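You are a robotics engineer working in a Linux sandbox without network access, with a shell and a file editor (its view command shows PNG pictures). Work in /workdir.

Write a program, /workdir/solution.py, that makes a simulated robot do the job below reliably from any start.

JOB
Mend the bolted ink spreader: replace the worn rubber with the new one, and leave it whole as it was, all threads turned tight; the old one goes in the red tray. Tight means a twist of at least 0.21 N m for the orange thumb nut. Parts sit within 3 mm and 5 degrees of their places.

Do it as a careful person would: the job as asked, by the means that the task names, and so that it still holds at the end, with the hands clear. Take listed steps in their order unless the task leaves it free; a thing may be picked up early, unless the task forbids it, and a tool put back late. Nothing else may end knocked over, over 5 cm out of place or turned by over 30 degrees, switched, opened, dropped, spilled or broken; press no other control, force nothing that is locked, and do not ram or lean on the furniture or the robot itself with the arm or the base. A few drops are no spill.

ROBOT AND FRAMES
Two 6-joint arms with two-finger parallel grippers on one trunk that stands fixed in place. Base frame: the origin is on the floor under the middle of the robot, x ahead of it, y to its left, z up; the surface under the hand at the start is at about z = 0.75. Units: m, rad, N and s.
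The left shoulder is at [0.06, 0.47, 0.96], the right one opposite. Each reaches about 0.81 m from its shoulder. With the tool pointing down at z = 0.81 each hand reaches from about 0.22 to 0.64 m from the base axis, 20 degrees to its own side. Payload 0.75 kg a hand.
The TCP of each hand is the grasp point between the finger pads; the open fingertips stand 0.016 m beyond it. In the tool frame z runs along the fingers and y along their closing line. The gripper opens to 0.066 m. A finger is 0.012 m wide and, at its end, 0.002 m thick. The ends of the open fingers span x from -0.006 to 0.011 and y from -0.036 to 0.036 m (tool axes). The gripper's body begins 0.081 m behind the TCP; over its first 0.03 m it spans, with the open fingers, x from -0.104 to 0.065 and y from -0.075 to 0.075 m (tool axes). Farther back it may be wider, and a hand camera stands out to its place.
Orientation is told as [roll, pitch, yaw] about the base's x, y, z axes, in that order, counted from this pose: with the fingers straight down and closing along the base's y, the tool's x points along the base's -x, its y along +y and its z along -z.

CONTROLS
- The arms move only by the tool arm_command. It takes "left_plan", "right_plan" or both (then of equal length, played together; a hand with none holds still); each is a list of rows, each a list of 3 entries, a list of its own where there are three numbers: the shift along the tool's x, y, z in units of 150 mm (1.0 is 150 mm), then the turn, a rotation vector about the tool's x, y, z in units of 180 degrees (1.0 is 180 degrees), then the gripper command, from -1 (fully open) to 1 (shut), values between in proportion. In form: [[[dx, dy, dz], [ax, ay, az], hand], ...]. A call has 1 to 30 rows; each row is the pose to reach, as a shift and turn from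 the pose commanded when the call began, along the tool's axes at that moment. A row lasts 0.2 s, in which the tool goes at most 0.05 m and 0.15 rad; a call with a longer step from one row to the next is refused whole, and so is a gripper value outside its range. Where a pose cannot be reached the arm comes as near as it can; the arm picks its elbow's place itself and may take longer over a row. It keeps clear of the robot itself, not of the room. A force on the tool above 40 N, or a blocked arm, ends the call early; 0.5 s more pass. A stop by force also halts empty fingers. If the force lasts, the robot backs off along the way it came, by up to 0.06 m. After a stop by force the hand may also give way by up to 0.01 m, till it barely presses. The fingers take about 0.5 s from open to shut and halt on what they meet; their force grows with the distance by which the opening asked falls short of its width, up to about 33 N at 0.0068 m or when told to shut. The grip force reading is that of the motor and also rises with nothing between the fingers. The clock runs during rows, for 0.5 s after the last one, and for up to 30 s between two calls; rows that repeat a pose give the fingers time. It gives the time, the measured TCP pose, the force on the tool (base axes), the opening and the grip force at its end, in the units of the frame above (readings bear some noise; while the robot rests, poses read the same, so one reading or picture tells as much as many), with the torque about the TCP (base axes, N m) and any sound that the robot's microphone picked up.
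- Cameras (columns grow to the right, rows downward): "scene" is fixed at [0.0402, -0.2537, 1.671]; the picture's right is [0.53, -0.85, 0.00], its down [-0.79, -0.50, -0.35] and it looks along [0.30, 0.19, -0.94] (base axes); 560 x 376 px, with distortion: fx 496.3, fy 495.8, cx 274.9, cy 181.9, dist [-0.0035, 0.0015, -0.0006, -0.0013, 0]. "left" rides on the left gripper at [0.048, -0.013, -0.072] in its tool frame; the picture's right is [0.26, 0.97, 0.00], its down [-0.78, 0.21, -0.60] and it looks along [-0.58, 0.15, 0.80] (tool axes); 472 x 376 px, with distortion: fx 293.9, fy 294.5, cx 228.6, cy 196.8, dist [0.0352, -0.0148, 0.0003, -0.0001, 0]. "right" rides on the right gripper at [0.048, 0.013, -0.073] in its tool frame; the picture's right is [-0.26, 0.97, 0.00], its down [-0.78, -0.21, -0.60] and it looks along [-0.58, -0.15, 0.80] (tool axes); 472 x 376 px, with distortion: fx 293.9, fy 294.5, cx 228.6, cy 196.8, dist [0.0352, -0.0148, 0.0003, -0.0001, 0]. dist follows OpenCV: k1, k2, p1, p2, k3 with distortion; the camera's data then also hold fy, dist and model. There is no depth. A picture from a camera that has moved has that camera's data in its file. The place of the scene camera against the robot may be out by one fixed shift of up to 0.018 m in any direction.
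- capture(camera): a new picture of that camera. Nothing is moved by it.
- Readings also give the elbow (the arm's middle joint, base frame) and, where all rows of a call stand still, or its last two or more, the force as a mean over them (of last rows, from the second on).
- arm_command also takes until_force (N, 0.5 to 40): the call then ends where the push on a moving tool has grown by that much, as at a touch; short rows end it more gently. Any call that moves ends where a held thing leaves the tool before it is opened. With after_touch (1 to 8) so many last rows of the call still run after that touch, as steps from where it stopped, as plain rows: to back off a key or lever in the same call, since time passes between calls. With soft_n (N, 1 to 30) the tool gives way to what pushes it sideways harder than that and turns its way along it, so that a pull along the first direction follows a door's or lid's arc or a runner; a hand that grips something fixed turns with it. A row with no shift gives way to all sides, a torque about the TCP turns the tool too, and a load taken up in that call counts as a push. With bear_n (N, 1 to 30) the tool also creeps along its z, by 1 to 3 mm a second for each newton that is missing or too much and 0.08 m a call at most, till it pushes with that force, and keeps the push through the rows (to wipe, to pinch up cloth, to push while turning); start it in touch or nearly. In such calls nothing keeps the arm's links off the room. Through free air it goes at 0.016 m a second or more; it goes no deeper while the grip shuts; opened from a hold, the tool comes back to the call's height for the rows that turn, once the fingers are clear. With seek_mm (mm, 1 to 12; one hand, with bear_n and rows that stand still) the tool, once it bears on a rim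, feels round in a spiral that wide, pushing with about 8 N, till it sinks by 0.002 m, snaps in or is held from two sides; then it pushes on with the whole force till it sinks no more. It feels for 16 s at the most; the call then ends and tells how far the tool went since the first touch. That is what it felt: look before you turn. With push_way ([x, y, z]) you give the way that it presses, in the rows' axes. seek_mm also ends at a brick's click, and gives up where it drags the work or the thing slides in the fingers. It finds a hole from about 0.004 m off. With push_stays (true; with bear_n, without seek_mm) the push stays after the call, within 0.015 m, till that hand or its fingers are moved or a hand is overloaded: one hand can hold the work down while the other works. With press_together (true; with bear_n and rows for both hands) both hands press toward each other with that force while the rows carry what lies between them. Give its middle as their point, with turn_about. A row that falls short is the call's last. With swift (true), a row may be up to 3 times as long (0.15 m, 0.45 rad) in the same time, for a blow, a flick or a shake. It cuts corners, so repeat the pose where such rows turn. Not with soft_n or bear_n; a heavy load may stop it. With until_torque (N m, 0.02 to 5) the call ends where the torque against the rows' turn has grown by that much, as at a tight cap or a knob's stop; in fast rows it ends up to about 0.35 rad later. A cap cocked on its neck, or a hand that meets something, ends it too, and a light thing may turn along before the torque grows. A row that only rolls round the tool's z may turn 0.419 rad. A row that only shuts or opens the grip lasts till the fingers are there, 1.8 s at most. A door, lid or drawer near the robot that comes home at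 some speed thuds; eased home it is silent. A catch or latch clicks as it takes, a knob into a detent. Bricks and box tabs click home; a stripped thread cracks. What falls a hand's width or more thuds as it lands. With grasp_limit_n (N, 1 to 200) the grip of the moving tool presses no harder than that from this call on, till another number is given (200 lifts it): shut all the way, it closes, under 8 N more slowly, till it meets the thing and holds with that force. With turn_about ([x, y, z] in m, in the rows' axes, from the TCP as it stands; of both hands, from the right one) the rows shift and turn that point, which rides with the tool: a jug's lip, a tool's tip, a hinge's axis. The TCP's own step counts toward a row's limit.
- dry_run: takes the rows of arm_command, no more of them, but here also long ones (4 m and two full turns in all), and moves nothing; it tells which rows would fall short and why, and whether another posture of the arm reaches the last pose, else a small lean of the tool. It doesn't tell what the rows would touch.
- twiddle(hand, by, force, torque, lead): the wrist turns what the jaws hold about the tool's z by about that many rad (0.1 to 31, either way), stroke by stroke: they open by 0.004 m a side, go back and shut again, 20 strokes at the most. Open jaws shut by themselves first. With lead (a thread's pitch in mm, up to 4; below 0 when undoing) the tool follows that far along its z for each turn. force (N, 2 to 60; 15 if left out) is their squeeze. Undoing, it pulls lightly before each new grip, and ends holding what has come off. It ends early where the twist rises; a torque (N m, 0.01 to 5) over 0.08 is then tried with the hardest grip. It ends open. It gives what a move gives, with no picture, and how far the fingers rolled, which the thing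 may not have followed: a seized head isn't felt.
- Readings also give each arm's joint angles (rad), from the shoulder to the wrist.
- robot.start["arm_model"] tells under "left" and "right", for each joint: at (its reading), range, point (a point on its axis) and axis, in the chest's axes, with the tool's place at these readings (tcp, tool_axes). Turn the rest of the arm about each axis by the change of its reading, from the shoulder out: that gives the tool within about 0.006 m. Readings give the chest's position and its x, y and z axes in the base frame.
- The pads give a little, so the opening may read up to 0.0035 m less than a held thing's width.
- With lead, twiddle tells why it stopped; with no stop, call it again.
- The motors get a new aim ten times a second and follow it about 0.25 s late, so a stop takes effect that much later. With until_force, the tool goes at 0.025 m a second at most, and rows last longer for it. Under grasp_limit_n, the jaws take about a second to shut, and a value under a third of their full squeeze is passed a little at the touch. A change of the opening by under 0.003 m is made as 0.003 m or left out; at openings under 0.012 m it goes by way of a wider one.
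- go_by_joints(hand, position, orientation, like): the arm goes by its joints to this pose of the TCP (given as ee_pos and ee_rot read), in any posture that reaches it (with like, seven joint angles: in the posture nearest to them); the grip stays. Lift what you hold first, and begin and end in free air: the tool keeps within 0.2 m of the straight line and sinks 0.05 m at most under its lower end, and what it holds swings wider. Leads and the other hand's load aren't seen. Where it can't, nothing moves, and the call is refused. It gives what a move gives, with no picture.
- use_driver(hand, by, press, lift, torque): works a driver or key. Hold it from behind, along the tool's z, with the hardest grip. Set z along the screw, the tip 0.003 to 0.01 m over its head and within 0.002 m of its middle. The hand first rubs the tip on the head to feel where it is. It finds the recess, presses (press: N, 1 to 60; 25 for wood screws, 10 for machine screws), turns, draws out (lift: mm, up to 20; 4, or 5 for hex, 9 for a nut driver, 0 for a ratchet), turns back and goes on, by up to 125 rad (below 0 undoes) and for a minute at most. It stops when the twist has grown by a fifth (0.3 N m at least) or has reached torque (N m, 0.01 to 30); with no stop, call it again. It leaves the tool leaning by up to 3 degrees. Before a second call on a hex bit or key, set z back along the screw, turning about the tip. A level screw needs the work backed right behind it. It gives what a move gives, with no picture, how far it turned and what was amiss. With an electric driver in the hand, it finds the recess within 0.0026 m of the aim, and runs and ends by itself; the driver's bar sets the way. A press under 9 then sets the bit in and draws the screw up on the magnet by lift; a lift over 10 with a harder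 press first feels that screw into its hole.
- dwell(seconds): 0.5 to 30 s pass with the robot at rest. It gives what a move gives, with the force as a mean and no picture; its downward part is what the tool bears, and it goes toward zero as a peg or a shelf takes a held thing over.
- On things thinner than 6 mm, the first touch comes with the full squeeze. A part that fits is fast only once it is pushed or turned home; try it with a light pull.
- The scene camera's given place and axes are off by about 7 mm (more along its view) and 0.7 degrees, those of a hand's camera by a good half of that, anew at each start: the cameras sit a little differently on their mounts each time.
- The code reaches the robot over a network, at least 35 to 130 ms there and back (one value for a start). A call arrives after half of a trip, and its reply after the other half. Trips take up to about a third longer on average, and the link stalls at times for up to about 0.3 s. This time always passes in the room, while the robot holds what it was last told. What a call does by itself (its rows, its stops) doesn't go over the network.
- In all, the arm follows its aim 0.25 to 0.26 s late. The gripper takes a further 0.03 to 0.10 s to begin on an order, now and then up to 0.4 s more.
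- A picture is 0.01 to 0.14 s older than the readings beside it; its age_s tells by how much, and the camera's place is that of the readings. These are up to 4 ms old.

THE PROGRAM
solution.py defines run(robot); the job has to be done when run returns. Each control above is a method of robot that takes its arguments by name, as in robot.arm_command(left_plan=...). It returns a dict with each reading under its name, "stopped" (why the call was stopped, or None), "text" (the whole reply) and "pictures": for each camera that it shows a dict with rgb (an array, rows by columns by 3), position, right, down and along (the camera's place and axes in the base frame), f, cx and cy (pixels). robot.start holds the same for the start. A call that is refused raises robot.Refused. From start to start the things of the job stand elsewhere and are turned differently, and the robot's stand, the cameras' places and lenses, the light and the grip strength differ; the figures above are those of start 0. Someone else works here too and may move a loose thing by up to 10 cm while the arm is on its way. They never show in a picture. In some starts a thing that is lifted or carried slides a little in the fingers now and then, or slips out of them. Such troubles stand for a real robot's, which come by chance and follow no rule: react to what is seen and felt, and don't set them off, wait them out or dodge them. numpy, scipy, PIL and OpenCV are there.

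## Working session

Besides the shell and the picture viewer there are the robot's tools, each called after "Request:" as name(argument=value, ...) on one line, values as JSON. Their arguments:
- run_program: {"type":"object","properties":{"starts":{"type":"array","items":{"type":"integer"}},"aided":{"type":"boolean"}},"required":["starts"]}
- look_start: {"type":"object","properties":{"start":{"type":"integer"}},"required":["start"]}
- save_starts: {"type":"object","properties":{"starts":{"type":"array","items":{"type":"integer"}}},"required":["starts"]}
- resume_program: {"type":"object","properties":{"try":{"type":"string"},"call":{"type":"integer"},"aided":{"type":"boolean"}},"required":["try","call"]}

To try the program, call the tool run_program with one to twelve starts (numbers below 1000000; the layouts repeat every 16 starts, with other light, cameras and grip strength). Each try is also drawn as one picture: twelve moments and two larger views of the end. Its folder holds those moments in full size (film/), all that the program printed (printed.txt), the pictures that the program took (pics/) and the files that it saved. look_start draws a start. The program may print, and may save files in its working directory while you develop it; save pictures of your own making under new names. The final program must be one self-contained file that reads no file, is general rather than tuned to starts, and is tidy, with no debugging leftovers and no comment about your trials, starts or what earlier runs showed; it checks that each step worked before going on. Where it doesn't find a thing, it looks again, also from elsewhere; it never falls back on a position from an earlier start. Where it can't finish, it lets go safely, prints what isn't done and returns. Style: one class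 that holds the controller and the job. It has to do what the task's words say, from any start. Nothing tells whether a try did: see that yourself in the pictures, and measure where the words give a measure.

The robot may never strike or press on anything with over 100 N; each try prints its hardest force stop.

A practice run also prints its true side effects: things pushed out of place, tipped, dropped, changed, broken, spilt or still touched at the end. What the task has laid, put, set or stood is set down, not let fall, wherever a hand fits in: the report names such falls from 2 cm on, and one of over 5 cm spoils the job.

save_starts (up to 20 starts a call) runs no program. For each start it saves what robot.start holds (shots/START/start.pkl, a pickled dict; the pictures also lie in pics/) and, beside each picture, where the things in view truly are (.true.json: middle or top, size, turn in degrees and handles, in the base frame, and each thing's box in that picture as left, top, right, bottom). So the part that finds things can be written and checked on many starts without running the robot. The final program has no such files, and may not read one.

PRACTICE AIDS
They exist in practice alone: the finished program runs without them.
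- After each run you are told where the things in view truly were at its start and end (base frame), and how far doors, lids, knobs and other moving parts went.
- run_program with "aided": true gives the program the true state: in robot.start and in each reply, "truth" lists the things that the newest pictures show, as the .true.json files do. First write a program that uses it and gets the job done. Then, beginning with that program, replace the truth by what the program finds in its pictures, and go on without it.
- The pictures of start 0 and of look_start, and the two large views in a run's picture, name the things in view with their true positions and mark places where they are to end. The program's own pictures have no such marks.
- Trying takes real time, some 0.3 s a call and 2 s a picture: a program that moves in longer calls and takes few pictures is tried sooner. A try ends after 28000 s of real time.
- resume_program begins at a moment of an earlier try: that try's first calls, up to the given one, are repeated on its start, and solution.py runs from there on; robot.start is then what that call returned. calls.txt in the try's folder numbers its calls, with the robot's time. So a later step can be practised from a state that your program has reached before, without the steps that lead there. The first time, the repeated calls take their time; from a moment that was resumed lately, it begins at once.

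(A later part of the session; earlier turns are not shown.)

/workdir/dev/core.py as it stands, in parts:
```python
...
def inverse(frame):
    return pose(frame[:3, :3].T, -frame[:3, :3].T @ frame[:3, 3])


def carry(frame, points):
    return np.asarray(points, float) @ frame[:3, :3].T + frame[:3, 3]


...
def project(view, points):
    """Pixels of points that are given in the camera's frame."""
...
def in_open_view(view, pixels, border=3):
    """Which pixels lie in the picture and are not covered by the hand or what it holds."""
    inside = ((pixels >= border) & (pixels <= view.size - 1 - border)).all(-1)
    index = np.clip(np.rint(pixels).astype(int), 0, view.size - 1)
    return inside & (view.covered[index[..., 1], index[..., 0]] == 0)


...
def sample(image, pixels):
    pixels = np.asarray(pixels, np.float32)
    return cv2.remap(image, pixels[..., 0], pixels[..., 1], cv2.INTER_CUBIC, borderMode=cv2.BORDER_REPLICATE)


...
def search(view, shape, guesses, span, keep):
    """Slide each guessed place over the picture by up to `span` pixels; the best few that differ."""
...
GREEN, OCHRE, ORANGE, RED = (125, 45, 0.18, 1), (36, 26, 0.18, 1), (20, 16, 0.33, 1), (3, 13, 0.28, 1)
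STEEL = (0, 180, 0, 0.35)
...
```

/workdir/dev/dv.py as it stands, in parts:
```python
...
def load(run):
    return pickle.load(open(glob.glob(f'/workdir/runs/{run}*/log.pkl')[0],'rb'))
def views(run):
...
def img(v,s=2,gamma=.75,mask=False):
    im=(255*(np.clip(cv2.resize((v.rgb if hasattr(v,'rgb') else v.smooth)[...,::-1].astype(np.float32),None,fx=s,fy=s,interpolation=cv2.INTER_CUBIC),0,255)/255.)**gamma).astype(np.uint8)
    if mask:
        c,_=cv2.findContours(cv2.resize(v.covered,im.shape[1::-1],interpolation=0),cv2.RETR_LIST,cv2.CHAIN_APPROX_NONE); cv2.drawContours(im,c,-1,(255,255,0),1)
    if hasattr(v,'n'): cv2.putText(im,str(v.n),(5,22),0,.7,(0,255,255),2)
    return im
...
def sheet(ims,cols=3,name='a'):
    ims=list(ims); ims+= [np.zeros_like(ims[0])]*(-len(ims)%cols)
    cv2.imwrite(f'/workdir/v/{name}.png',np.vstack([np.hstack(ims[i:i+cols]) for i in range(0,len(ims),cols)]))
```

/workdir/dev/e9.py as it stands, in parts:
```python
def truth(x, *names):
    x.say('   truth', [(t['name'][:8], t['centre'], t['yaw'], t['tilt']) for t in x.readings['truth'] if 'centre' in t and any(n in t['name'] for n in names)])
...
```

```bash
cd /workdir; grep -n "thumb nut" runs/024_start41/dev.txt | cut -c1-170 | sed -n 1,45p; grep -n -B14 "held thing left" runs/024_start43/dev.txt | grep -v "^--" | cut -c1-190 | head -16
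```

```text
20:[18 51s]   sight thumb nut 0.77 0.77 1.00 [ 0.47  0.82 43.23] [0.5  0.49 5.93] err [ 0.55  0.75 -0.77] tilt 0
52:[53 132s]   held thumb nut 0.84 0.60 [-0.01 -0.12 18.61] up [  0.41   0.07 -57.3 ] err [ 0.74  1.04 -0.92] tilt 0
58:[57 137s]   held thumb nut 0.89 0.63 [ 0.19 -0.28 18.66] up [ -0.27   0.7  -57.3 ] err [ 0.82  2.58 -0.85] tilt 1
64:[63 147s]   sight thumb nut NONE
66:[65 150s]   sight thumb nut NONE
68:[67 156s]   sight thumb nut NONE
70:[69 163s]   sight thumb nut NONE
72:[71 168s]   sight thumb nut NONE
74:[74 179s]   sight thumb nut NONE
76:[78 194s]   sight thumb nut NONE
78:[80 198s]   sight thumb nut NONE
81:[84 213s]   sight thumb nut NONE
84:[87 220s]   sight thumb nut NONE
87:[90 230s]   sight thumb nut NONE
90:[93 242s]   sight thumb nut NONE
92:[95 248s]   sight thumb nut NONE
95:[98 260s]   sight thumb nut NONE
98:[101 270s]   sight thumb nut 0.80 0.80 1.00 [-101.2   -77.89    3.51] [ 1.2  -3.01 89.99] err [-0.36 -0.26  3.5 ] tilt 0
241:[267 533s] PLAN thumb nut -> spreader ('right', array([ 0.,  0., 19.]), array([ 0.,  0., -1.]), array([-1.,  0.,  0.]))
245:[271 542s]   sight thumb nut 0.76 0.76 1.00 [-116.     47.75   29.92] [-28.87   5.35  21.1 ] err [-15.02 129.65  28.91] tilt 0
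246:[271 542s] TROUBLE the thumb nut has moved
247:[273 547s] PLAN thumb nut -> spreader ('right', array([ 0.,  0., 19.]), array([ 0.,  0., -1.]), array([-0., -1.,  0.]))
251:[277 557s]   sight thumb nut NONE
252:[277 557s] TROUBLE the thumb nut is not where it was
254:[281 565s]   sight thumb nut NONE
256:[283 572s]   sight thumb nut 0.81 0.81 0.81 [-101.43  -73.89    3.19] [-1.46 -1.59 -0.86] err [-0.65  4.32  3.18] tilt 0
257:[283 572s] PLAN thumb nut -> spreader ('right', array([ 0.,  0., 19.]), array([ 0.,  0., -1.]), array([-0.71, -0.71,  0.  ]))
261:[287 580s]   sight thumb nut NONE
262:[287 580s] TROUBLE the thumb nut is not where it was
264:[291 586s]   sight thumb nut NONE
266:[293 592s]   sight thumb nut NONE
268:[295 598s]   sight thumb nut NONE
270:[298 610s]   sight thumb nut 0.95 0.32 1.00 [-100.33  -76.13    8.23] [ -3.68 -14.27  -0.07] err [-1.3   2.38  7.97] tilt 0
272:[300 613s]   sight thumb nut NONE
274:[303 625s]   sight thumb nut NONE
276:[305 630s]   sight thumb nut NONE
278:[308 643s]   sight thumb nut NONE
281:[312 656s]   sight thumb nut NONE
284:[315 664s]   sight thumb nut NONE
287:[318 672s]   sight thumb nut NONE
290:[321 683s]   sight thumb nut NONE
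292:[323 690s]   sight thumb nut NONE
295:[328 709s]   sight thumb nut NONE
298:[332 725s]   sight thumb nut NONE
301:[335 737s]   sight thumb nut NONE
180-[194 377s] move [-100.   28.   41.] r [ 0.43  1.2   0.53  3.23  0.05 -3.18] q6 -0.63 F [ 2.8  4.2 -0.4] M [-0.1   0.06  0.04] w 61.7 0.1
181-[194 377s] settle x0 r [ 0.43  1.2   0.53  3.23  0.05 -3.18] q6 -0.63 F [ 2.8  4.2 -0.4] M [-0.1   0.06  0.04] w 61.7 0.1
182-[195 379s] move [-100.   28.   27.] r [ 0.59 -0.11  1.38 -1.74 -3.08  0.58] q6 -0.63 F [ 0.2 -1.2 -0.2] M [ 0.07 -0.06  0.02] w 61.7 0.1
183-[196 380s] settle x1 r [-0.49  0.35  0.66  0.37  2.19 -1.32] q6 -0.63 F [ 0.8  1.8 -0.7] M [-0.04  0.04  0.04] w 61.7 0.1
184-[197 380s]   sight new rubber 0.95 0.66 1.00 [-98.99  25.45   8.82] [ -0.63  -0.   179.61] err [ 0.98  1.45 -0.68] tilt 0
185-[198 382s] shut r [-99.78  28.51  27.6 ] q6 -0.64 F [ 0.6  1.  -0.5] M [-0.08  0.02  0.02] w 43.7 33.0
186-[199 384s] move [-100.   29.   89.] r [-0.69 -1.06 -3.21 -3.59  1.96  4.6 ] q6 -0.64 F [ 3.2  3.8 -1.8] M [-0.12  0.09 -0.03] w 43.7 33.0
187-[200 384s]   held new rubber 0.94 0.59 [ 3.08 -0.1  18.76] up [  0.11  -0.11 -57.3 ] err [-0.31  1.27 -0.49] tilt 0
188-[202 392s] move [-40. -24. 117.] r [ 0.03  0.35  0.48  1.48  2.2  -1.26] q6 2.35 F [ 0.  -1.1 -1.6] M [ 0.08 -0.05  0.03] w 43.7 33.0
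189-[203 392s]   held new rubber 0.95 0.61 [ 2.93 -0.08 25.25] up [  0.36  -0.16 -57.3 ] err [-0.45  0.75 -0.51] tilt 1
190-[203 392s]   sight spreader 0.82 0.19 1.00 [ 0.22  0.85 -0.02] [-0.05 -0.02  0.07] err [-0.8   0.92  0.29] tilt 0
191-[204 395s] move [-11.  -2.  89.] r [-1.2   0.84 -1.31 -1.39  0.47  3.07] q6 2.33 F [ 2.2  2.3 -1.1] M [-0.01  0.08  0.  ] w 43.7 32.9
192-[205 396s] move [-11.  -2.  83.] r [ 0.78  0.22  1.97 -0.3   0.    3.27] q6 2.33 F [-2.6 -3.4 -1.2] M [-0.03  0.04  0.  ] w 43.7 32.9
193-[210 403s] settle x5 r [ 0.01 -0.44 -0.51 -1.94  0.4  -1.73] q6 2.33 F [ 1.1 -0.3 -0.5] M [-0.05  0.04  0.02] w 43.7 32.9
194:[216 413s] arm_command {} STOP: stopped in row 4 (right hand): the held thing left the tool; the commanded pose is now the measured one | right joints allow a turn about the tool's z of:
195:[216 413s] TROUBLE the right arm was stopped: stopped in row 4 (right hand): the held thing left the tool; the commanded pose is now the measured one
```

```bash
cd /workdir; cat dev/dv.py
```

```text
import pickle,glob,os,sys
exec(open('/workdir/dev/core.py').read())
np.set_printoptions(precision=2, suppress=True, linewidth=170)
def load(run):
    return pickle.load(open(glob.glob(f'/workdir/runs/{run}*/log.pkl')[0],'rb'))
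def views(run):
    out={}
    for n,c,k,r in load(run):
        if c=='capture':
            v=make_view(r['picture']); v.rgb=r['picture']['rgb']; v.n=n; v.truth=r.get('truth'); v.given=v.camera.copy()
            if 'state' in r:
                s=r['state']; v.__dict__.update(s); v.covered=np.unpackbits(s['covered'])[:376*472].reshape(376,472).copy()
            out[n]=v
    return out
def img(v,s=2,gamma=.75,mask=False):
    im=(255*(np.clip(cv2.resize((v.rgb if hasattr(v,'rgb') else v.smooth)[...,::-1].astype(np.float32),None,fx=s,fy=s,interpolation=cv2.INTER_CUBIC),0,255)/255.)**gamma).astype(np.uint8)
    if mask:
        c,_=cv2.findContours(cv2.resize(v.covered,im.shape[1::-1],interpolation=0),cv2.RETR_LIST,cv2.CHAIN_APPROX_NONE); cv2.drawContours(im,c,-1,(255,255,0),1)
    if hasattr(v,'n'): cv2.putText(im,str(v.n),(5,22),0,.7,(0,255,255),2)
    return im
def dots(view,shape,place,s=2,gamma=.75,im=None,col=(0,255,0)):
    if im is None: im=img(view,s,gamma)
    e,px,n=outline(view,shape,place); ok=in_open_view(view,px)
    for u,o in zip(px,ok): cv2.circle(im,tuple(int(k) for k in np.clip(((u+.5)*s-.5)*16,-1e6,1e6)),13,col if o else (255,0,255),-1,cv2.LINE_AA,4)
    return im
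def sheet(ims,cols=3,name='a'):
    ims=list(ims); ims+= [np.zeros_like(ims[0])]*(-len(ims)%cols)
    cv2.imwrite(f'/workdir/v/{name}.png',np.vstack([np.hstack(ims[i:i+cols]) for i in range(0,len(ims),cols)]))
```

```bash
cd /workdir/dev; python3 - <<'EOF'
from dv import *
V=views('024_start41')
sheet([img(V[n],1,1) for n in (18,57,63,65,67,101,271,283,287,298,291,293)],4)
EOF
```

```text
(no output)
```

View /workdir/v/a.png

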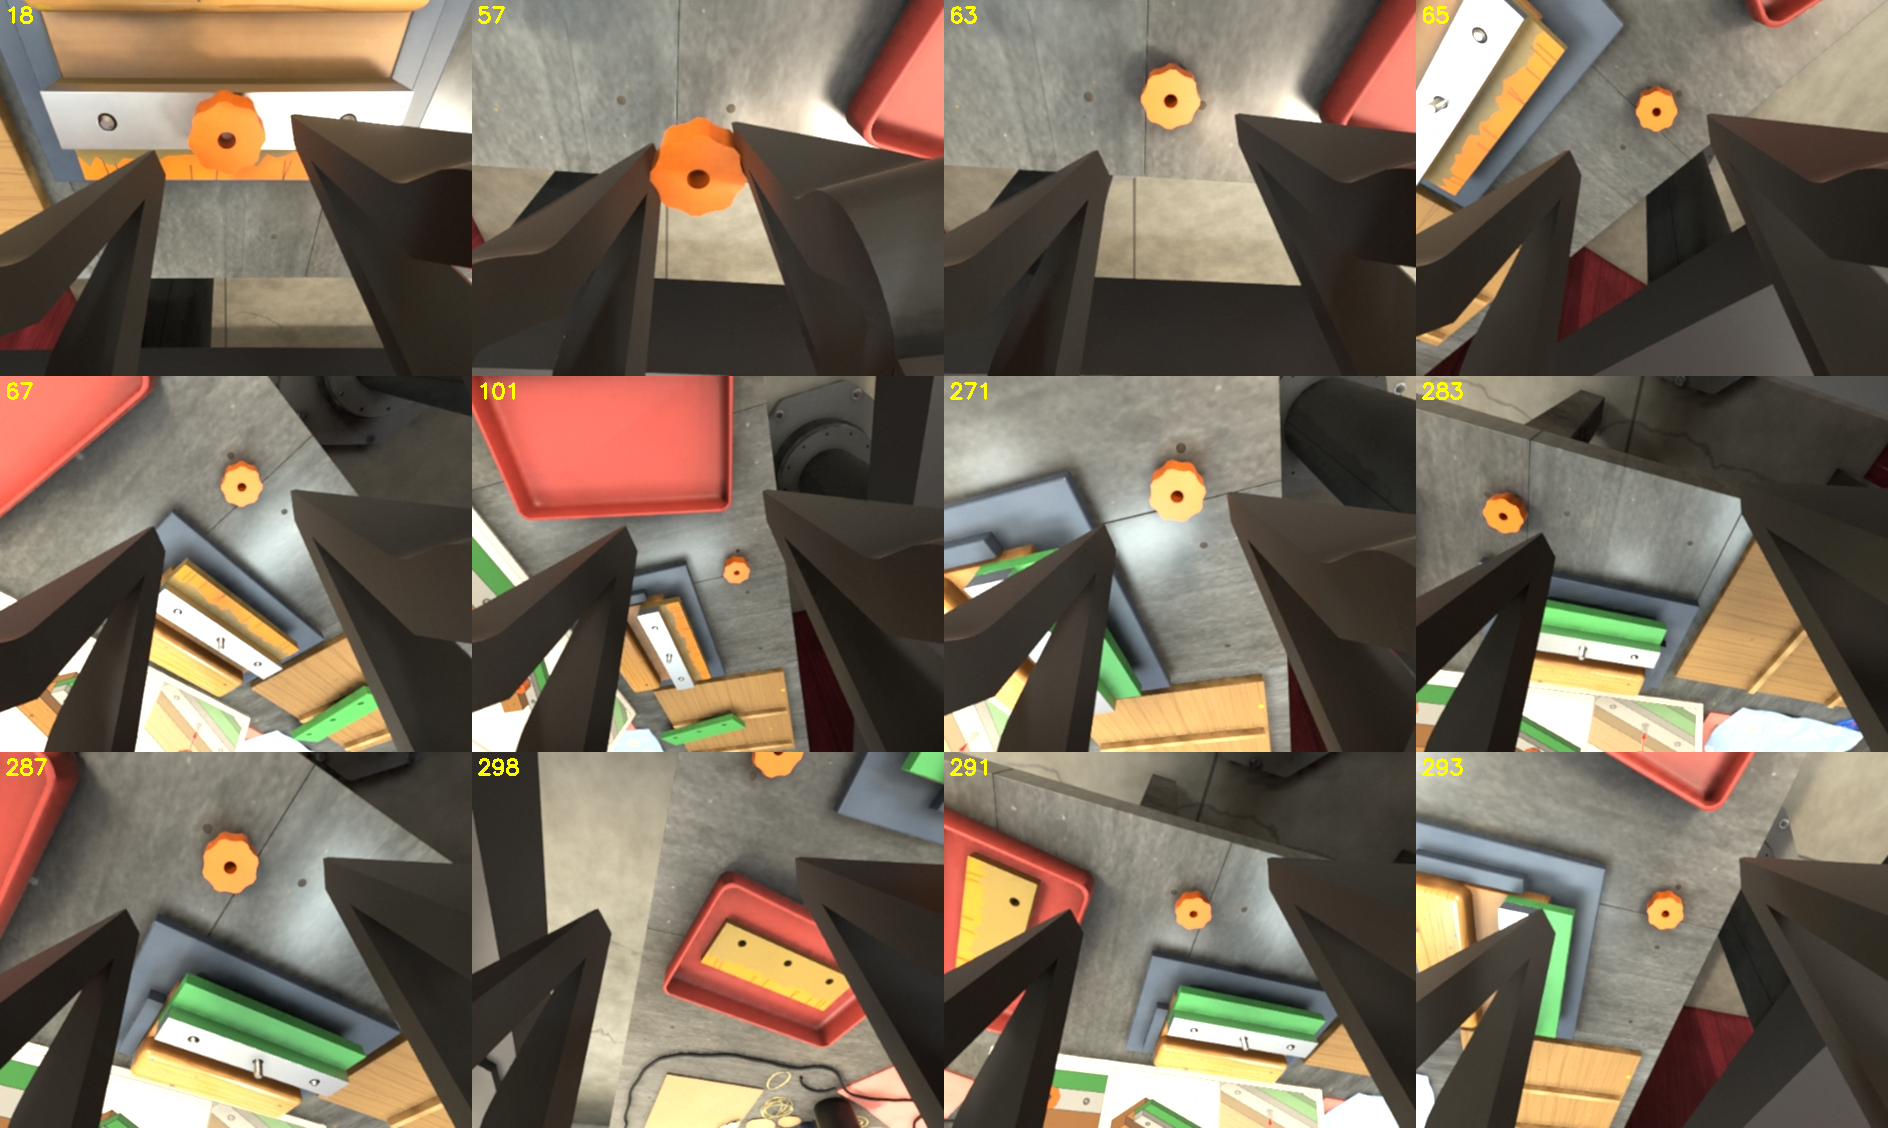

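```bash
cd /workdir/dev; cat t31.py | head -40; cat > t42.py <<'EOF'
# colour statistics of the things' spots at their true places, per run
from dv import *
from t31 import truth_frames
import sys
EOF
python3 - <<'EOF'
from dv import *
V=views('024_start41')
for n,(u,v) in ((63,(215,105)),(67,(232,110)),(271,(220,120)),(287,(220,120))):
    c=V[n].smooth[v-1:v+2,u-1:u+2].reshape(-1,3).mean(0); print(n,c,cv2.cvtColor(np.float32([[c/255]]),cv2.COLOR_RGB2HSV))
print(V[63].truth[:3])
EOF
```

```text
from dv import *
def truth_frames(run):
    L=load(run); out={}; S0=None; T={}
    for n,c,k,r in L:
        for t in r.get('truth') or []:
            if 'centre' in t: T[t['name']]=t
        if 'spreader jig' in T: S0=np.array(T['spreader jig']['centre'])-(.02,0,.012)
        out[n]=dict(T)
    return out,S0
if __name__=='__main__':
  for run in sorted(glob.glob('/workdir/runs/01[67]*')):
    run=run.split('/')[-1]; V=views(run); TT,S0=truth_frames(run); last=TT[max(TT)]
    t=last['red tray']; 
    if run.endswith('16'): print(t)
    c=np.array(t['centre'])-S0; F=shift(c[0],c[1],0)@spin(z=np.radians(t['yaw']+90) if 'yaw' in t else np.radians(t['turn']+90))
    H=[];G=[]
    for n,v in V.items():
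        if n<17: continue
        hsv=cv2.cvtColor(np.clip(v.smooth,0,255)/np.float32(255),cv2.COLOR_RGB2HSV)
        P=carry(inverse(v.camera)@F,np.vstack([patch(np.linspace(-80,80,9),(-52,52),25),patch((-86,86),np.linspace(-40,40,5),25)])*MM); px=project(v,P); ok=in_open_view(v,px)&(P[:,2]>.03)
        if ok.sum()>10 and 'covered2' not in [l for l in load(run) if l[0]==n][0][3]['state'] if False else ok.sum()>10:
            s=hsv[px[ok,1].round().astype(int),px[ok,0].round().astype(int)]; s[:,0]=(s[:,0]+180)%360-180; s=s[(abs(s[:,0])<20)&(s[:,1]>.2)]
            if len(s)>8: H.append(np.median(s,0))
        P=carry(inverse(v.camera),patch(np.linspace(-260,-170,8),np.linspace(-500,500,40),0)*MM); px=project(v,P); ok=in_open_view(v,px)&(P[:,2]>.03)
        s=hsv[px[ok,1].round().astype(int),px[ok,0].round().astype(int)]; s[:,0]=(s[:,0]+180)%360-180; s=s[(abs(s[:,0])<18)&(s[:,1]>.3)]
        if len(s)>8: G.append(np.median(s,0))
    H=np.array(H);G=np.array(G)
    print(run[-2:],'tray',*( [H.min(0),H.max(0)] if len(H) else []),'floor',*([G.min(0),G.max(0)] if len(G) else []))
63 [254.64 207.07 104.64] [[[40.97  0.59  1.  ]]]
67 [254.63 217.1  117.43] [[[43.59  0.54  1.  ]]]
271 [254.96 233.88 146.07] [[[48.38  0.43  1.  ]]]
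287 [254.92 190.41  92.46] [[[36.18  0.64  1.  ]]]
[{'name': 'new rubber', 'centre': [0.424, 0.117, 0.77], 'size': [0.14, 0.046, 0.009], 'yaw': -163.0, 'tilt': 9, 'foot_top_z': [0.759, 0.781]}, {'name': 'clamp bar', 'centre': [0.405, -0.11, 0.789], 'size': [0.14, 0.024, 0.01], 'yaw': -90.0, 'tilt': 0, 'foot_top_z': [0.784, 0.794]}, {'name': 'orange thumb nut', 'centre': [0.304, -0.188, 0.758], 'size': [0.028, 0.028, 0.016], 'yaw': -50.0, 'tilt': 0, 'foot_top_z': [0.75, 0.766]}]
```

```bash
cd /workdir/dev; cat > t42.py <<'EOF'
# colour statistics of the things' spots at accepted fits, per run
from dv import *
import collections
NAME={GREEN:'green',OCHRE:'ochre',ORANGE:'orange',RED:'red',STEEL:'steel'}
ALL=collections.defaultdict(list)
for run in sorted(glob.glob('/workdir/runs/016*')+glob.glob('/workdir/runs/017*')+glob.glob('/workdir/runs/02[14]*')):
    F=pickle.load(open(run+'/fits.pkl','rb')); run=run.split('/')[-1]; V=views(run)
    for n,shape,frame,doubt,f in F:
        if not f or n not in V or shape.tint not in NAME or f[1]<.8: continue
        v=V[n]; px=project(v,carry(inverse(v.camera)@f[0],shape.spots)); px=px[in_open_view(v,px)]
        if len(px)<5: continue
        rgb=sample(v.smooth,px[None]); hsv=cv2.cvtColor(np.clip(rgb,0,255)/np.float32(255),cv2.COLOR_RGB2HSV)[0]
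        k=NAME[shape.tint]+('S' if len(shape.posts) or len(shape.boxes)>3 and shape.tint==OCHRE else '')
        h=(hsv[:,0]-shape.tint[0]+180)%360-180+shape.tint[0]
        ALL[k].append((int(run[-2:]),n,np.median(h),np.median(hsv[:,1]),np.median(hsv[:,2]),f[3]))
for k,a in ALL.items():
    a=np.array(a); print(k,len(a))
    for j,name in ((2,'hue'),(3,'sat'),(4,'val'),(5,'tint')):
        o=np.argsort(a[:,j]); print('   ',name,np.percentile(a[:,j],[0,1,5,50,95,99,100]),'lo',a[o[:3],:2].astype(int).tolist(),'hi',a[o[-3:],:2].astype(int).tolist())
EOF
time python3 t42.py
```

```text
ochreS 594
    hue [ 21.44  25.96  28.    32.33  34.6   44.54 198.08] lo [[20, 241], [35, 280], [60, 70]] hi [[20, 203], [74, 175], [17, 187]]
    sat [0.06 0.35 0.4  0.54 0.63 0.67 0.74] lo [[20, 203], [17, 187], [22, 57]] hi [[19, 10], [19, 10], [23, 316]]
    val [0.35 0.48 0.57 0.75 0.91 0.99 1.  ] lo [[23, 316], [25, 60], [36, 388]] hi [[41, 357], [41, 407], [41, 198]]
    tint [0.65 0.78 0.81 1.   1.   1.   1.  ] lo [[40, 59], [24, 59], [22, 57]] hi [[44, 157], [44, 174], [16, 3]]
orange 436
    hue [15.78 16.77 17.64 21.45 32.83 35.55 35.59] lo [[29, 219], [25, 249], [29, 217]] hi [[41, 283], [41, 283], [41, 283]]
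    sat [0.48 0.5  0.54 0.76 0.86 0.89 0.92] lo [[32, 283], [46, 235], [32, 288]] hi [[59, 348], [32, 367], [59, 336]]
    val [0.28 0.4  0.49 0.8  1.   1.   1.  ] lo [[23, 314], [23, 316], [23, 311]] hi [[41, 344], [41, 344], [41, 344]]
    tint [0.62 0.62 1.   1.   1.   1.   1.  ] lo [[41, 344], [41, 344], [41, 344]] hi [[44, 61], [44, 67], [16, 18]]
steel 484
    hue [-176.51 -170.96 -164.1    30.73  137.41  160.6   164.51] lo [[33, 278], [33, 90], [33, 81]] hi [[34, 278], [34, 76], [42, 177]]
    sat [0.   0.   0.   0.06 0.17 0.22 0.23] lo [[42, 234], [41, 129], [41, 222]] hi [[19, 210], [19, 215], [60, 90]]
    val [0.44 0.46 0.51 0.71 1.   1.   1.  ] lo [[35, 202], [19, 87], [35, 205]] hi [[41, 222], [41, 222], [41, 222]]
    tint [0.79 1.   1.   1.   1.   1.   1.  ] lo [[44, 222], [42, 105], [43, 237]] hi [[44, 207], [16, 75], [16, 70]]
ochre 392
    hue [32.68 34.27 34.95 37.95 42.07 42.82 44.1 ] lo [[60, 129], [60, 127], [35, 122]] hi [[22, 108], [22, 125], [22, 115]]
    sat [0.34 0.35 0.39 0.5  0.57 0.6  0.63] lo [[71, 111], [71, 111], [71, 111]] hi [[31, 127], [36, 194], [35, 122]]
    val [0.33 0.37 0.42 0.55 0.72 0.8  0.97] lo [[36, 208], [36, 210], [36, 194]] hi [[41, 135], [41, 153], [41, 159]]
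    tint [0.96 0.96 1.   1.   1.   1.   1.  ] lo [[19, 114], [19, 114], [19, 114]] hi [[44, 120], [44, 127], [16, 101]]
green 407
    hue [105.34 106.91 109.51 119.8  127.45 128.66 130.81] lo [[19, 197], [19, 176], [19, 171]] hi [[22, 157], [22, 175], [24, 129]]
    sat [0.34 0.35 0.4  0.45 0.49 0.5  0.52] lo [[30, 137], [38, 149], [38, 141]] hi [[19, 171], [19, 166], [19, 174]]
    val [0.36 0.38 0.43 0.58 0.72 0.77 0.91] lo [[36, 271], [35, 162], [36, 274]] hi [[20, 133], [41, 187], [41, 218]]
    tint [1. 1. 1. 1. 1. 1. 1.] lo [[16, 130], [16, 130], [16, 130]] hi [[44, 172], [44, 174], [44, 193]]
red 86
    hue [ 3.29  3.37  4.25  5.7   6.92 14.34 19.59] lo [[71, 109], [22, 94], [59, 106]] hi [[40, 155], [42, 211], [32, 145]]
    sat [0.67 0.67 0.7  0.74 0.79 0.8  0.8 ] lo [[22, 94], [71, 135], [41, 153]] hi [[40, 110], [40, 110], [40, 110]]
    val [0.29 0.29 0.29 0.4  0.61 0.77 0.77] lo [[35, 101], [35, 101], [35, 101]] hi [[41, 161], [41, 153], [41, 133]]
    tint [1. 1. 1. 1. 1. 1. 1.] lo [[22, 94], [22, 117], [22, 126]] hi [[43, 150], [44, 100], [44, 120]]
real	0m16.519s
user	0m13.544s
sys	0m3.082s
```

```bash
cd /workdir; python3 - <<'EOF'
import glob,re,numpy as np
np.set_printoptions(precision=1,suppress=True)
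tot=0
for run in sorted(glob.glob('runs/016*')+glob.glob('runs/017*')+glob.glob('runs/02[124]*')):
    ev=[]; last=None
    for l in open(run+'/dev.txt'):
        n=l.split()[0][1:]
        m=re.search(r'held (thumb nut|clamp bar|worn rubber|new rubber) (None|[\d.]+ [\d.]+) \[(.*?)\] up \[(.*?)\]',l)
        if m:
            h=np.array(m[3].split(),float); u=np.array(m[4].split(),float); base={'thumb nut':19,'clamp bar':17.5}.get(m[1],17.5)
            if m[2]=='None': ev.append(f'{n} {m[1]} NOT SEEN')
            elif last is None:
                tot+=1
                if h[2]-base>3.2 or abs(u[0])>3: ev.append(f'{n} {m[1]} first {h} {u[:2]}')
            elif np.abs(h-last[0]).max()>1.5 or np.abs(u-last[1]).max()>2: ev.append(f'{n} {m[1]} slid {h-last[0]} -> z {h[2]} {(u-last[1])[:2]}')
            last=(h,u)
        if ' shut ' in l: last=None
        if 'TROUBLE' in l and ('left the tool' in l or 'in the hand' in l): ev.append(f'{n} OUT')
        if ' DROP ' in l and ev: ev.append(f'{n} (inj)')
    if ev: print(run[5:],'; '.join(ev))
print(tot)
EOF
python3 - <<'EOF'
import pickle,glob,numpy as np
R=[]
for p in glob.glob('/workdir/shots/*/start.pkl'):
    s=pickle.load(open(p,'rb')); r=[int(p.split('/')[-2])]
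    for c in ('left','right'):
        a=np.asarray(s['pictures'][c]['rgb'])[...,:3]; r+=[a.mean(),(a.max(2)>=250).mean()*100]
    R.append(r)
R=np.array(R); np.set_printoptions(precision=1,suppress=True)
o=np.argsort(-(R[:,2]+R[:,4])); print(R[o[:8]]); o=np.argsort(R[:,1]+R[:,3]); print(R[o[:5]]); print(np.median(R,0))
EOF
```

```text
016_start16 148 new rubber first [ 1.7 -0.  16.2] [-6.6 -0.5]; 150 new rubber slid [0.8 0.1 6.4] -> z 22.63 [-0.6  0.3]
016_start21 86 clamp bar slid [-0.   0.   3.6] -> z 20.72 [ 0.  -0.2]; 146 new rubber first [ 4.3  0.  22. ] [-6.8  0.1]; 241 thumb nut NOT SEEN; 241 OUT; 244 thumb nut NOT SEEN; 244 OUT
016_start23 144 worn rubber first [ 3.9 -0.1 18.6] [-20.1  -0.6]
016_start30 115 worn rubber slid [0.  0.1 5.3] -> z 23.04 [-0.1  0. ]; 137 new rubber first [ 3.7  0.1 18.8] [-13.5  -0.4]; 198 OUT
017_start17 124 worn rubber first [ 2.5 -0.2 17.6] [-7.1  0. ]
017_start22 125 worn rubber first [-15.3  -0.1  27.2] [-20.7   0.5]
017_start24 118 worn rubber first [ 2.5 -0.2 18.6] [-7.   0.2]
017_start25 148 new rubber first [ 3.3  0.1 18. ] [6.8 0.3]
017_start26 144 new rubber first [-16.   -0.   24.8] [-20.2  -0.2]
017_start28 148 new rubber first [ 3.5  0.1 19.4] [-6.5  0.1]
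017_start29 142 worn rubber first [-29.3   0.3  30.4] [-20.1   0.1]
021_start29 143 new rubber first [ 3.2  0.1 19.2] [-20.   -0.2]
021_start34 167 new rubber slid [-0.1  0.   4. ] -> z 21.46 [-0.3  0.1]
021_start38 65 thumb nut slid [ 0.6 -0.1  2. ] -> z 20.0 [-4.6  0.2]
021_start39 91 clamp bar first [ 2.6 -0.  23.2] [0.1 0.2]; 125 worn rubber first [ 3.1 -0.2 19. ] [-20.1   0.5]; 152 new rubber slid [-0.1  0.   4.4] -> z 22.3 [-0.1 -0.1]; 153 OUT
021_start46 150 new rubber first [ 1.8  0.  19.5] [13.6  0.1]
021_start60 154 new rubber first [ 2.3  0.1 18.5] [-6.5  0.1]
021_start71 133 worn rubber first [ 2.6 -0.1 18.3] [-20.7   0.5]
021_start74 149 new rubber first [-13.6  -0.1  25. ] [-20.4  -0.2]
024_start32 189 new rubber first [ 1.6 -0.2 19.1] [7.4 0.6]; 229 (inj)
024_start33 128 worn rubber first [ 3.4 -0.2 17.3] [-7.4  0.2]; 133 (inj); 206 (inj)
024_start36 257 OUT; 303 (inj); 359 (inj)
024_start40 133 worn rubber first [ 3.1 -0.3 17.3] [-6.7  0.8]; 136 (inj); 182 (inj); 248 (inj); 297 (inj)
024_start41 195 new rubber first [ 2.1 -0.1 22.5] [ 0.2 -0.1]; 234 (inj)
024_start42 117 OUT; 143 OUT; 160 OUT; 179 clamp bar slid [0.1 0.  2.6] -> z 20.54 [-0.1 -0.2]; 232 new rubber first [-14.   -0.   26.4] [-20.5  -0.5]; 257 new rubber slid [-0.  -0.   5.2] -> z 22.8 [ 0. -0.]; 296 (inj)
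024_start43 60 thumb nut slid [0.8 0.  1.4] -> z 19.61 [-4.3  0. ]; 126 (inj); 165 (inj); 203 new rubber slid [-0.1  0.   6.5] -> z 25.25 [ 0.2 -0.1]; 216 OUT; 269 (inj)
024_start44 146 new rubber first [ 3.7  0.  18.5] [-6.3  0.4]; 149 (inj); 172 new rubber first [ 1.5 -0.1 16.7] [6.8 0.1]; 210 (inj)
243
[[ 41.   90.3   0.7 156.1  35.4]
 [ 42.  105.6   7.2 126.8  19.5]
 [ 69.   84.3   0.  120.4  15.2]
 [  6.  120.1  15.   93.    0.1]
 [ 46.  113.3   3.8 117.8  11.3]
 [ 31.   94.3   0.  111.   15. ]
 [  8.  118.1  10.   97.4   1.2]
 [ 32.   94.5   0.  116.2  11. ]]
[[ 5.  68.9  0.  75.7  0. ]
 [74.  64.5  0.  83.3  0.2]
 [35.  88.5  0.1 60.7  0. ]
 [63.  73.2  0.  79.   0. ]
 [13.  79.4  0.  74.1  0. ]]
[37.5 88.2  0.  89.4  0.4]
```

```bash
cd /workdir; show(){ awk -v a=$2 -v b=$3 '{n=substr($1,2)+0; if(n>=a&&n<=b) print}' runs/$1/dev.txt | sed 's/ F \[.*w / w /; s/array//g' | cut -c1-175; echo; }; show 016_start30 190 201; show 024_start36 240 268; show 024_start42 101 145
```

```text
[190 363s] move [-102.   28.   17.] r [-0.4  -0.89 -0.04 -4.03  5.   -2.12] q6 -0.48 w 39.6 0.1
[193 367s] settle x3 r [ 0.36  0.92  0.4   3.32 -2.56  0.05] q6 -0.48 w 39.6 0.1
[194 367s]   sight clamp bar 0.97 0.77 1.00 [-101.82   25.31   -0.35] [ 0.05 -0.16  0.12] err [ 0.17 -0.7  -0.35] tilt 0
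[195 369s] shut r [-101.91   29.69   17.53] q6 -0.49 w 23.8 33.2
[196 372s] move [-102.   30.   88.] r [-0.83 -2.52 -2.13 -5.74  0.68 -3.77] q6 -0.48 w 23.8 32.8
[197 372s]   held clamp bar 0.94 0.67 [ 4.11 -0.18 17.9 ] up [  0.01   0.1  -57.3 ] err [ 0.44  0.03 -1.05] tilt 0
[198 374s] arm_command {} STOP: stopped in row 6 (right hand): the held thing left the tool; the commanded pose is now the measured one | right joints allow a turn about the t
[198 374s] TROUBLE the right arm was stopped: stopped in row 6 (right hand): the held thing left the tool; the commanded pose is now the measured one
[201 379s] move [-66. -48. 145.] r [-0.57  0.3  -1.6   1.09  2.67 -0.4 ] q6 -0.42 w 40.0 0.1

[240 491s] DROP ('new rubber', 7) tool [-9.63  1.95 81.1 ] w 0.0 lies (([-34.,  14.,  23.]), 18)
[240 491s] TROUBLE dropped new rubber (([-34.,  14.,  23.]), 18)
[244 503s] move [-95. 457. 239.] l [-0.62 -1.18  0.21 -6.76 -1.18  1.2 ] q6 0.32 w 40.0 0.2
[245 507s] move [-24. -26. 175.] r [  0.86  -3.76 -10.84 -25.02   6.22   0.37] q6 -0.08 w 61.7 0.1
[246 507s]   sight new rubber 0.86 0.73 1.00 [-32.81  13.93  19.1 ] [ -0.28 -18.7    0.07] err [-0.25 -0.05  0.36] tilt 18
[246 507s] PLAN new rubber -> spreader ('right', ([ 0. , 13. , 17.5]), ([ 0.,  0., -1.]), ([-0., -1.,  0.]))
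[247 509s] move [-12. -27. 120.] r [ 1.82  2.55  1.78  3.63 -0.17 -1.26] q6 -0.10 w 61.7 0.2
[248 509s]   sight spreader 0.75 0.75 1.00 [ 3.96 -0.12 -0.13] [-0.15 -4.16  0.04] err [ 0.46 -0.01  2.33] tilt 0
[249 514s] move [-22.  15. 119.] r [-0.49 -0.29  2.7  -0.75 -1.87  0.43] q6 1.53 w 61.7 0.1
[250 514s]   sight spreader 0.65 0.65 1.00 [ 5.18 -0.13 -0.26] [-0.04 -4.87 -0.06] err [ 1.24 -0.14  2.56] tilt 0
[252 521s] move [57.  1. 87.] r [-1.83 -2.24 -6.69 -7.58 10.63 -2.  ] q6 -0.69 w 51.7 0.0
[254 524s] settle x2 r [-0.08  0.51  0.53  1.25 -3.22 -1.  ] q6 -0.69 w 51.7 0.0
[255 526s] move [57.  1. 52.] r [-0.83  0.52  0.15 -1.06  3.06  5.54] q6 -0.70 w 51.7 0.0
[256 528s] shut r [55.46  3.33 54.71] q6 -0.70 w 39.8 9.0
[257 531s] arm_command {} STOP: stopped in row 5 (right hand): the held thing left the tool; the commanded pose is now the measured one | right joints allow a turn about the t
[257 531s] TROUBLE the right arm was stopped: stopped in row 5 (right hand): the held thing left the tool; the commanded pose is now the measured one
[260 535s] move [49.  6. 89.] r [ -2.52  -2.06  -6.71 -14.68  12.86   2.2 ] q6 -0.68 w 40.4 0.0
[261 537s] move [49.  6. 89.] r [-0.48  0.94 -0.98  2.62 -1.56  3.61] q6 -0.68 w 40.4 0.0
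[261 537s] PLAN new rubber -> spreader ('right', ([ 0. , 13. , 17.5]), ([ 0.,  0., -1.]), ([-0., -1.,  0.]))
[262 539s] move [ -3. -29. 119.] r [-0.68  0.29 -0.82  4.77 -0.87 -0.3 ] q6 -0.37 w 40.4 0.1
[263 539s]   sight spreader 0.84 0.76 0.96 [-0.36 -0.24 -0.3 ] [-0.25 -1.07 -0.03] err [ 0.01 -0.1   0.57] tilt 0
[264 542s] move [-38.  17.  94.] r [ 1.08  1.07  7.27  1.63 -9.86 -1.12] q6 -0.32 w 40.4 0.0
[265 542s]   sight new rubber 0.98 0.54 1.00 [-34.99  13.96  17.55] [  0.02 -18.87  -0.9 ] err [ 0.55 -0.03 -0.19] tilt 19
[267 545s] move [-45.  27.  47.] r [ -1.29  -2.44  -1.67 -11.02   7.18  -0.27] q6 -0.26 w 62.4 0.1
[268 547s] settle x1 r [ 0.5   1.1   0.2   4.91 -1.89 -2.35] q6 -0.25 w 62.4 0.0

[101 201s] DROP ('clamp bar', 4) tool [-100.04   29.71   88.85] w 0.0 lies (([-22.,   2.,  38.]), 5)
[101 201s] TROUBLE dropped clamp bar (([-22.,   2.,  38.]), 5)
[104 206s] move [-107.   -2.  175.] r [-0.05 -1.23  3.73  6.84 -2.08 -7.43] q6 -0.47 w 40.0 0.0
[105 206s]   sight clamp bar 0.96 0.67 1.00 [-20.59   2.66  33.23] [ 0.55 -6.26 -0.51] err [0.86 0.61 0.2 ] tilt 5
[105 206s] PLAN clamp bar -> bench ('right', ([ 0. , 23. , 17.5]), ([ 0.,  0., -1.]), ([-0., -1.,  0.]))
[106 211s] move [-22.  15.  96.] r [-0.27 -0.46 -0.36 -4.9   6.07 -3.43] q6 -0.76 w 40.0 0.2
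[107 211s]   sight clamp bar 0.97 0.63 1.00 [-19.93   1.97  33.19] [ 0.13 -6.38 -0.91] err [ 1.52 -0.03  0.16] tilt 5
[109 214s] move [-23.  25.  65.] r [-0.07  1.18 -0.7   1.08 -3.29  9.52] q6 -0.73 w 40.0 0.0
[110 216s] settle x1 r [-0.59  0.33 -0.25 -1.31 -0.67  0.84] q6 -0.73 w 40.0 0.0
[111 218s] move [-22.  25.  51.] r [ 0.24  0.53  1.06  1.85 -2.13 -0.02] q6 -0.73 w 40.0 0.0
[112 219s] settle x1 r [ 0.15  0.43  0.83  1.59 -1.43  1.23] q6 -0.73 w 40.0 0.1
[113 219s]   sight clamp bar 0.96 0.60 1.00 [-19.96   2.08  33.08] [ 0.08 -6.1  -0.86] err [1.51 0.08 0.05] tilt 5
[114 221s] shut r [-21.46  25.4   51.48] q6 -0.73 w 23.0 33.0
[115 223s] move [-21.  25.  90.] r [-0.88 -1.46 -3.89 -2.08  8.61  1.45] q6 -0.74 w 23.0 32.6
[116 223s]   held clamp bar 0.90 0.50 [23.42  0.   18.26] up [ -0.3   -0.69 -57.3 ] err [ 0.79 -0.43 -0.33] tilt 5
[117 225s] arm_command {} STOP: stopped in row 6 (right hand): the held thing left the tool; the commanded pose is now the measured one | right joints allow a turn about the t
[117 225s] TROUBLE the right arm was stopped: stopped in row 6 (right hand): the held thing left the tool; the commanded pose is now the measured one
[120 230s] move [-107.   -4.  175.] r [-0.47 -0.49 -1.03 -1.05  5.27  1.55] q6 -0.49 w 40.0 0.0
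[121 230s]   sight clamp bar 0.93 0.88 1.00 [-124.18   52.69    0.59] [ -0.33  -1.06 -27.62] err [ 0.74 -0.26  0.59] tilt 180
[121 230s] PLAN clamp bar -> bench ('right', ([ 0. ,  3. , 17.5]), ([ 0.,  0., -1.]), ([-0., -1.,  0.]))
[122 236s] move [-128.   47.   85.] r [ 0.09 -0.78 -1.48 -2.39  1.83 -1.2 ] q6 -0.13 w 40.0 0.2
[123 236s]   sight clamp bar 0.96 0.68 1.00 [-123.87   53.28   -0.99] [  0.02  -0.72 -27.76] err [ 1.07  0.29 -0.99] tilt 180
[125 239s] move [-123.   56.   31.] r [ 0.03 -0.28 -0.   -5.37 -5.46  3.61] q6 -0.12 w 40.0 0.0
[125 239s] settle x0 r [ 0.03 -0.28 -0.   -5.37 -5.46  3.61] q6 -0.12 w 40.0 0.0
[126 241s] move [-123.   56.   17.] r [ 1.68  2.94  8.74 12.27 -8.84 -5.65] q6 -0.12 w 40.0 0.1
[127 242s] settle x1 r [  2.17   3.16   8.21  14.24 -10.01  -6.57] q6 -0.12 w 39.7 0.1
[128 242s]   sight clamp bar NONE
[128 242s] TROUBLE the clamp bar is not between the fingers
[131 247s] move [-122.   61.   86.] r [ -1.96  -6.84 -15.55 -25.69  20.2    1.67] q6 -0.13 w 51.8 0.1
[132 249s] move [-122.   61.   86.] r [ 1.91  0.56  0.3   2.75 -2.76 -0.08] q6 -0.13 w 51.8 0.0
[133 251s] move [-139.   27.  175.] r [-1.45 -0.54  1.32  2.86 -0.21 -2.17] q6 -0.11 w 51.8 0.1
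[134 251s]   sight clamp bar 0.92 0.83 1.00 [-102.5    28.6    -0.48] [  0.25  -1.58 -27.87] 
[134 251s] PLAN clamp bar -> bench ('right', ([ 0. ,  3. , 17.5]), ([ 0.,  0., -1.]), ([-0., -1.,  0.]))
[135 256s] move [-106.   22.   85.] r [ 1.88  0.95 -0.33  2.23 -1.6   1.91] q6 -0.19 w 51.8 0.1
[136 256s]   sight clamp bar 0.96 0.67 1.00 [-102.53   28.57   -0.64] [ -0.09  -0.87 -27.88] 
[138 260s] move [-102.   31.   31.] r [-0.85  0.69 -1.26  0.42 -1.19  3.41] q6 -0.19 w 39.7 0.0
[138 260s] settle x0 r [-0.85  0.69 -1.26  0.42 -1.19  3.41] q6 -0.19 w 39.7 0.0
[139 261s] move [-101.   31.   17.] r [-1.08 -0.66 -0.13 -7.13  4.64 -2.25] q6 -0.19 w 39.7 0.1
[140 263s] settle x1 r [-0.12  0.32  0.21 -3.73  0.65 -1.81] q6 -0.19 w 39.7 0.0
[141 263s]   sight clamp bar 0.98 0.68 1.00 [-102.03   29.22   -1.21] [  0.01  -0.77 -27.88] 
[142 264s] shut r [-100.68   32.17   17.01] q6 -0.19 w 23.7 33.0
[143 266s] arm_command {} STOP: stopped in row 6 (right hand): the held thing left the tool; the commanded pose is now the measured one | right joints allow a turn about the t
[143 266s] TROUBLE the right arm was stopped: stopped in row 6 (right hand): the held thing left the tool; the commanded pose is now the measured one
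```

```bash
cd /workdir/dev; grep "sight" ../runs/024_start44/dev.txt | tail -14 | cut -c1-150; python3 - <<'EOF'
from dv import *
ims=[]
for run,a in (('024_start42',297),('024_start44',211),('024_start43',270),('024_start40',298)):
    V=views(run); ns=[n for n in V if n>a][:4]
    ims+=[img(V[n],1,1) for n in ns]
sheet(ims,4)
EOF
```

```text
[143 298s]   sight new rubber 0.96 0.80 1.00 [-20.28 359.72  16.  ] [-11.6    3.43  26.26] err [0.77 0.65 1.4 ] tilt 12
[153 312s]   sight new rubber 0.95 0.57 1.00 [-47.51 175.39  12.26] [ 4.85 -1.35 13.63] err [ 0.43 -0.    0.75] tilt 5
[157 326s]   sight spreader 0.84 0.84 1.00 [ 0.41  0.47 -0.16] [-0.03  0.17  0.01] err [-0.5   0.5   0.05] tilt 0
[159 329s]   sight new rubber 0.94 0.74 1.00 [-46.1  178.5   13.02] [ 4.72 -1.33 13.62] err [1.84 3.12 1.5 ] tilt 5
[169 343s]   sight new rubber 0.97 0.67 1.00 [-47.05 177.41  12.63] [ 4.79 -1.29 13.59] err [0.9  2.03 1.11] tilt 5
[174 350s]   sight spreader 0.81 0.39 1.00 [ 1.06  0.96 -0.29] [-0.04  0.13  0.08] err [ 0.14  1.03 -0.07] tilt 0
[193 377s]   sight new rubber 0.89 0.62 1.00 [-9.74  1.57 25.14] [-0.   -0.41  0.1 ] err [-0.77  1.57  0.64] tilt 0
[195 380s]   sight spreader 0.76 0.69 1.00 [2.5  1.04 0.01] [ 0.14 -1.61  0.04] err [0.56 0.97 1.16] tilt 0
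[197 384s]   sight clamp bar 0.96 0.81 1.00 [-100.06   24.71    0.45] [ 0.14 -0.13 -0.02] err [0.93 1.7  0.45] tilt 0
[204 393s]   sight clamp bar 0.96 0.69 1.00 [-100.51   24.52    0.27] [-0.13 -0.26  0.01] err [0.47 1.53 0.27] tilt 0
[214 407s]   sight clamp bar NONE
[216 414s]   sight clamp bar NONE
[219 426s]   sight clamp bar NONE
[222 435s]   sight clamp bar 0.88 0.63 0.79 [ 171.39 -155.67    0.75] [0.07 8.51 0.07] err [ 150.13 -162.68  -31.3 ] tilt 90
```

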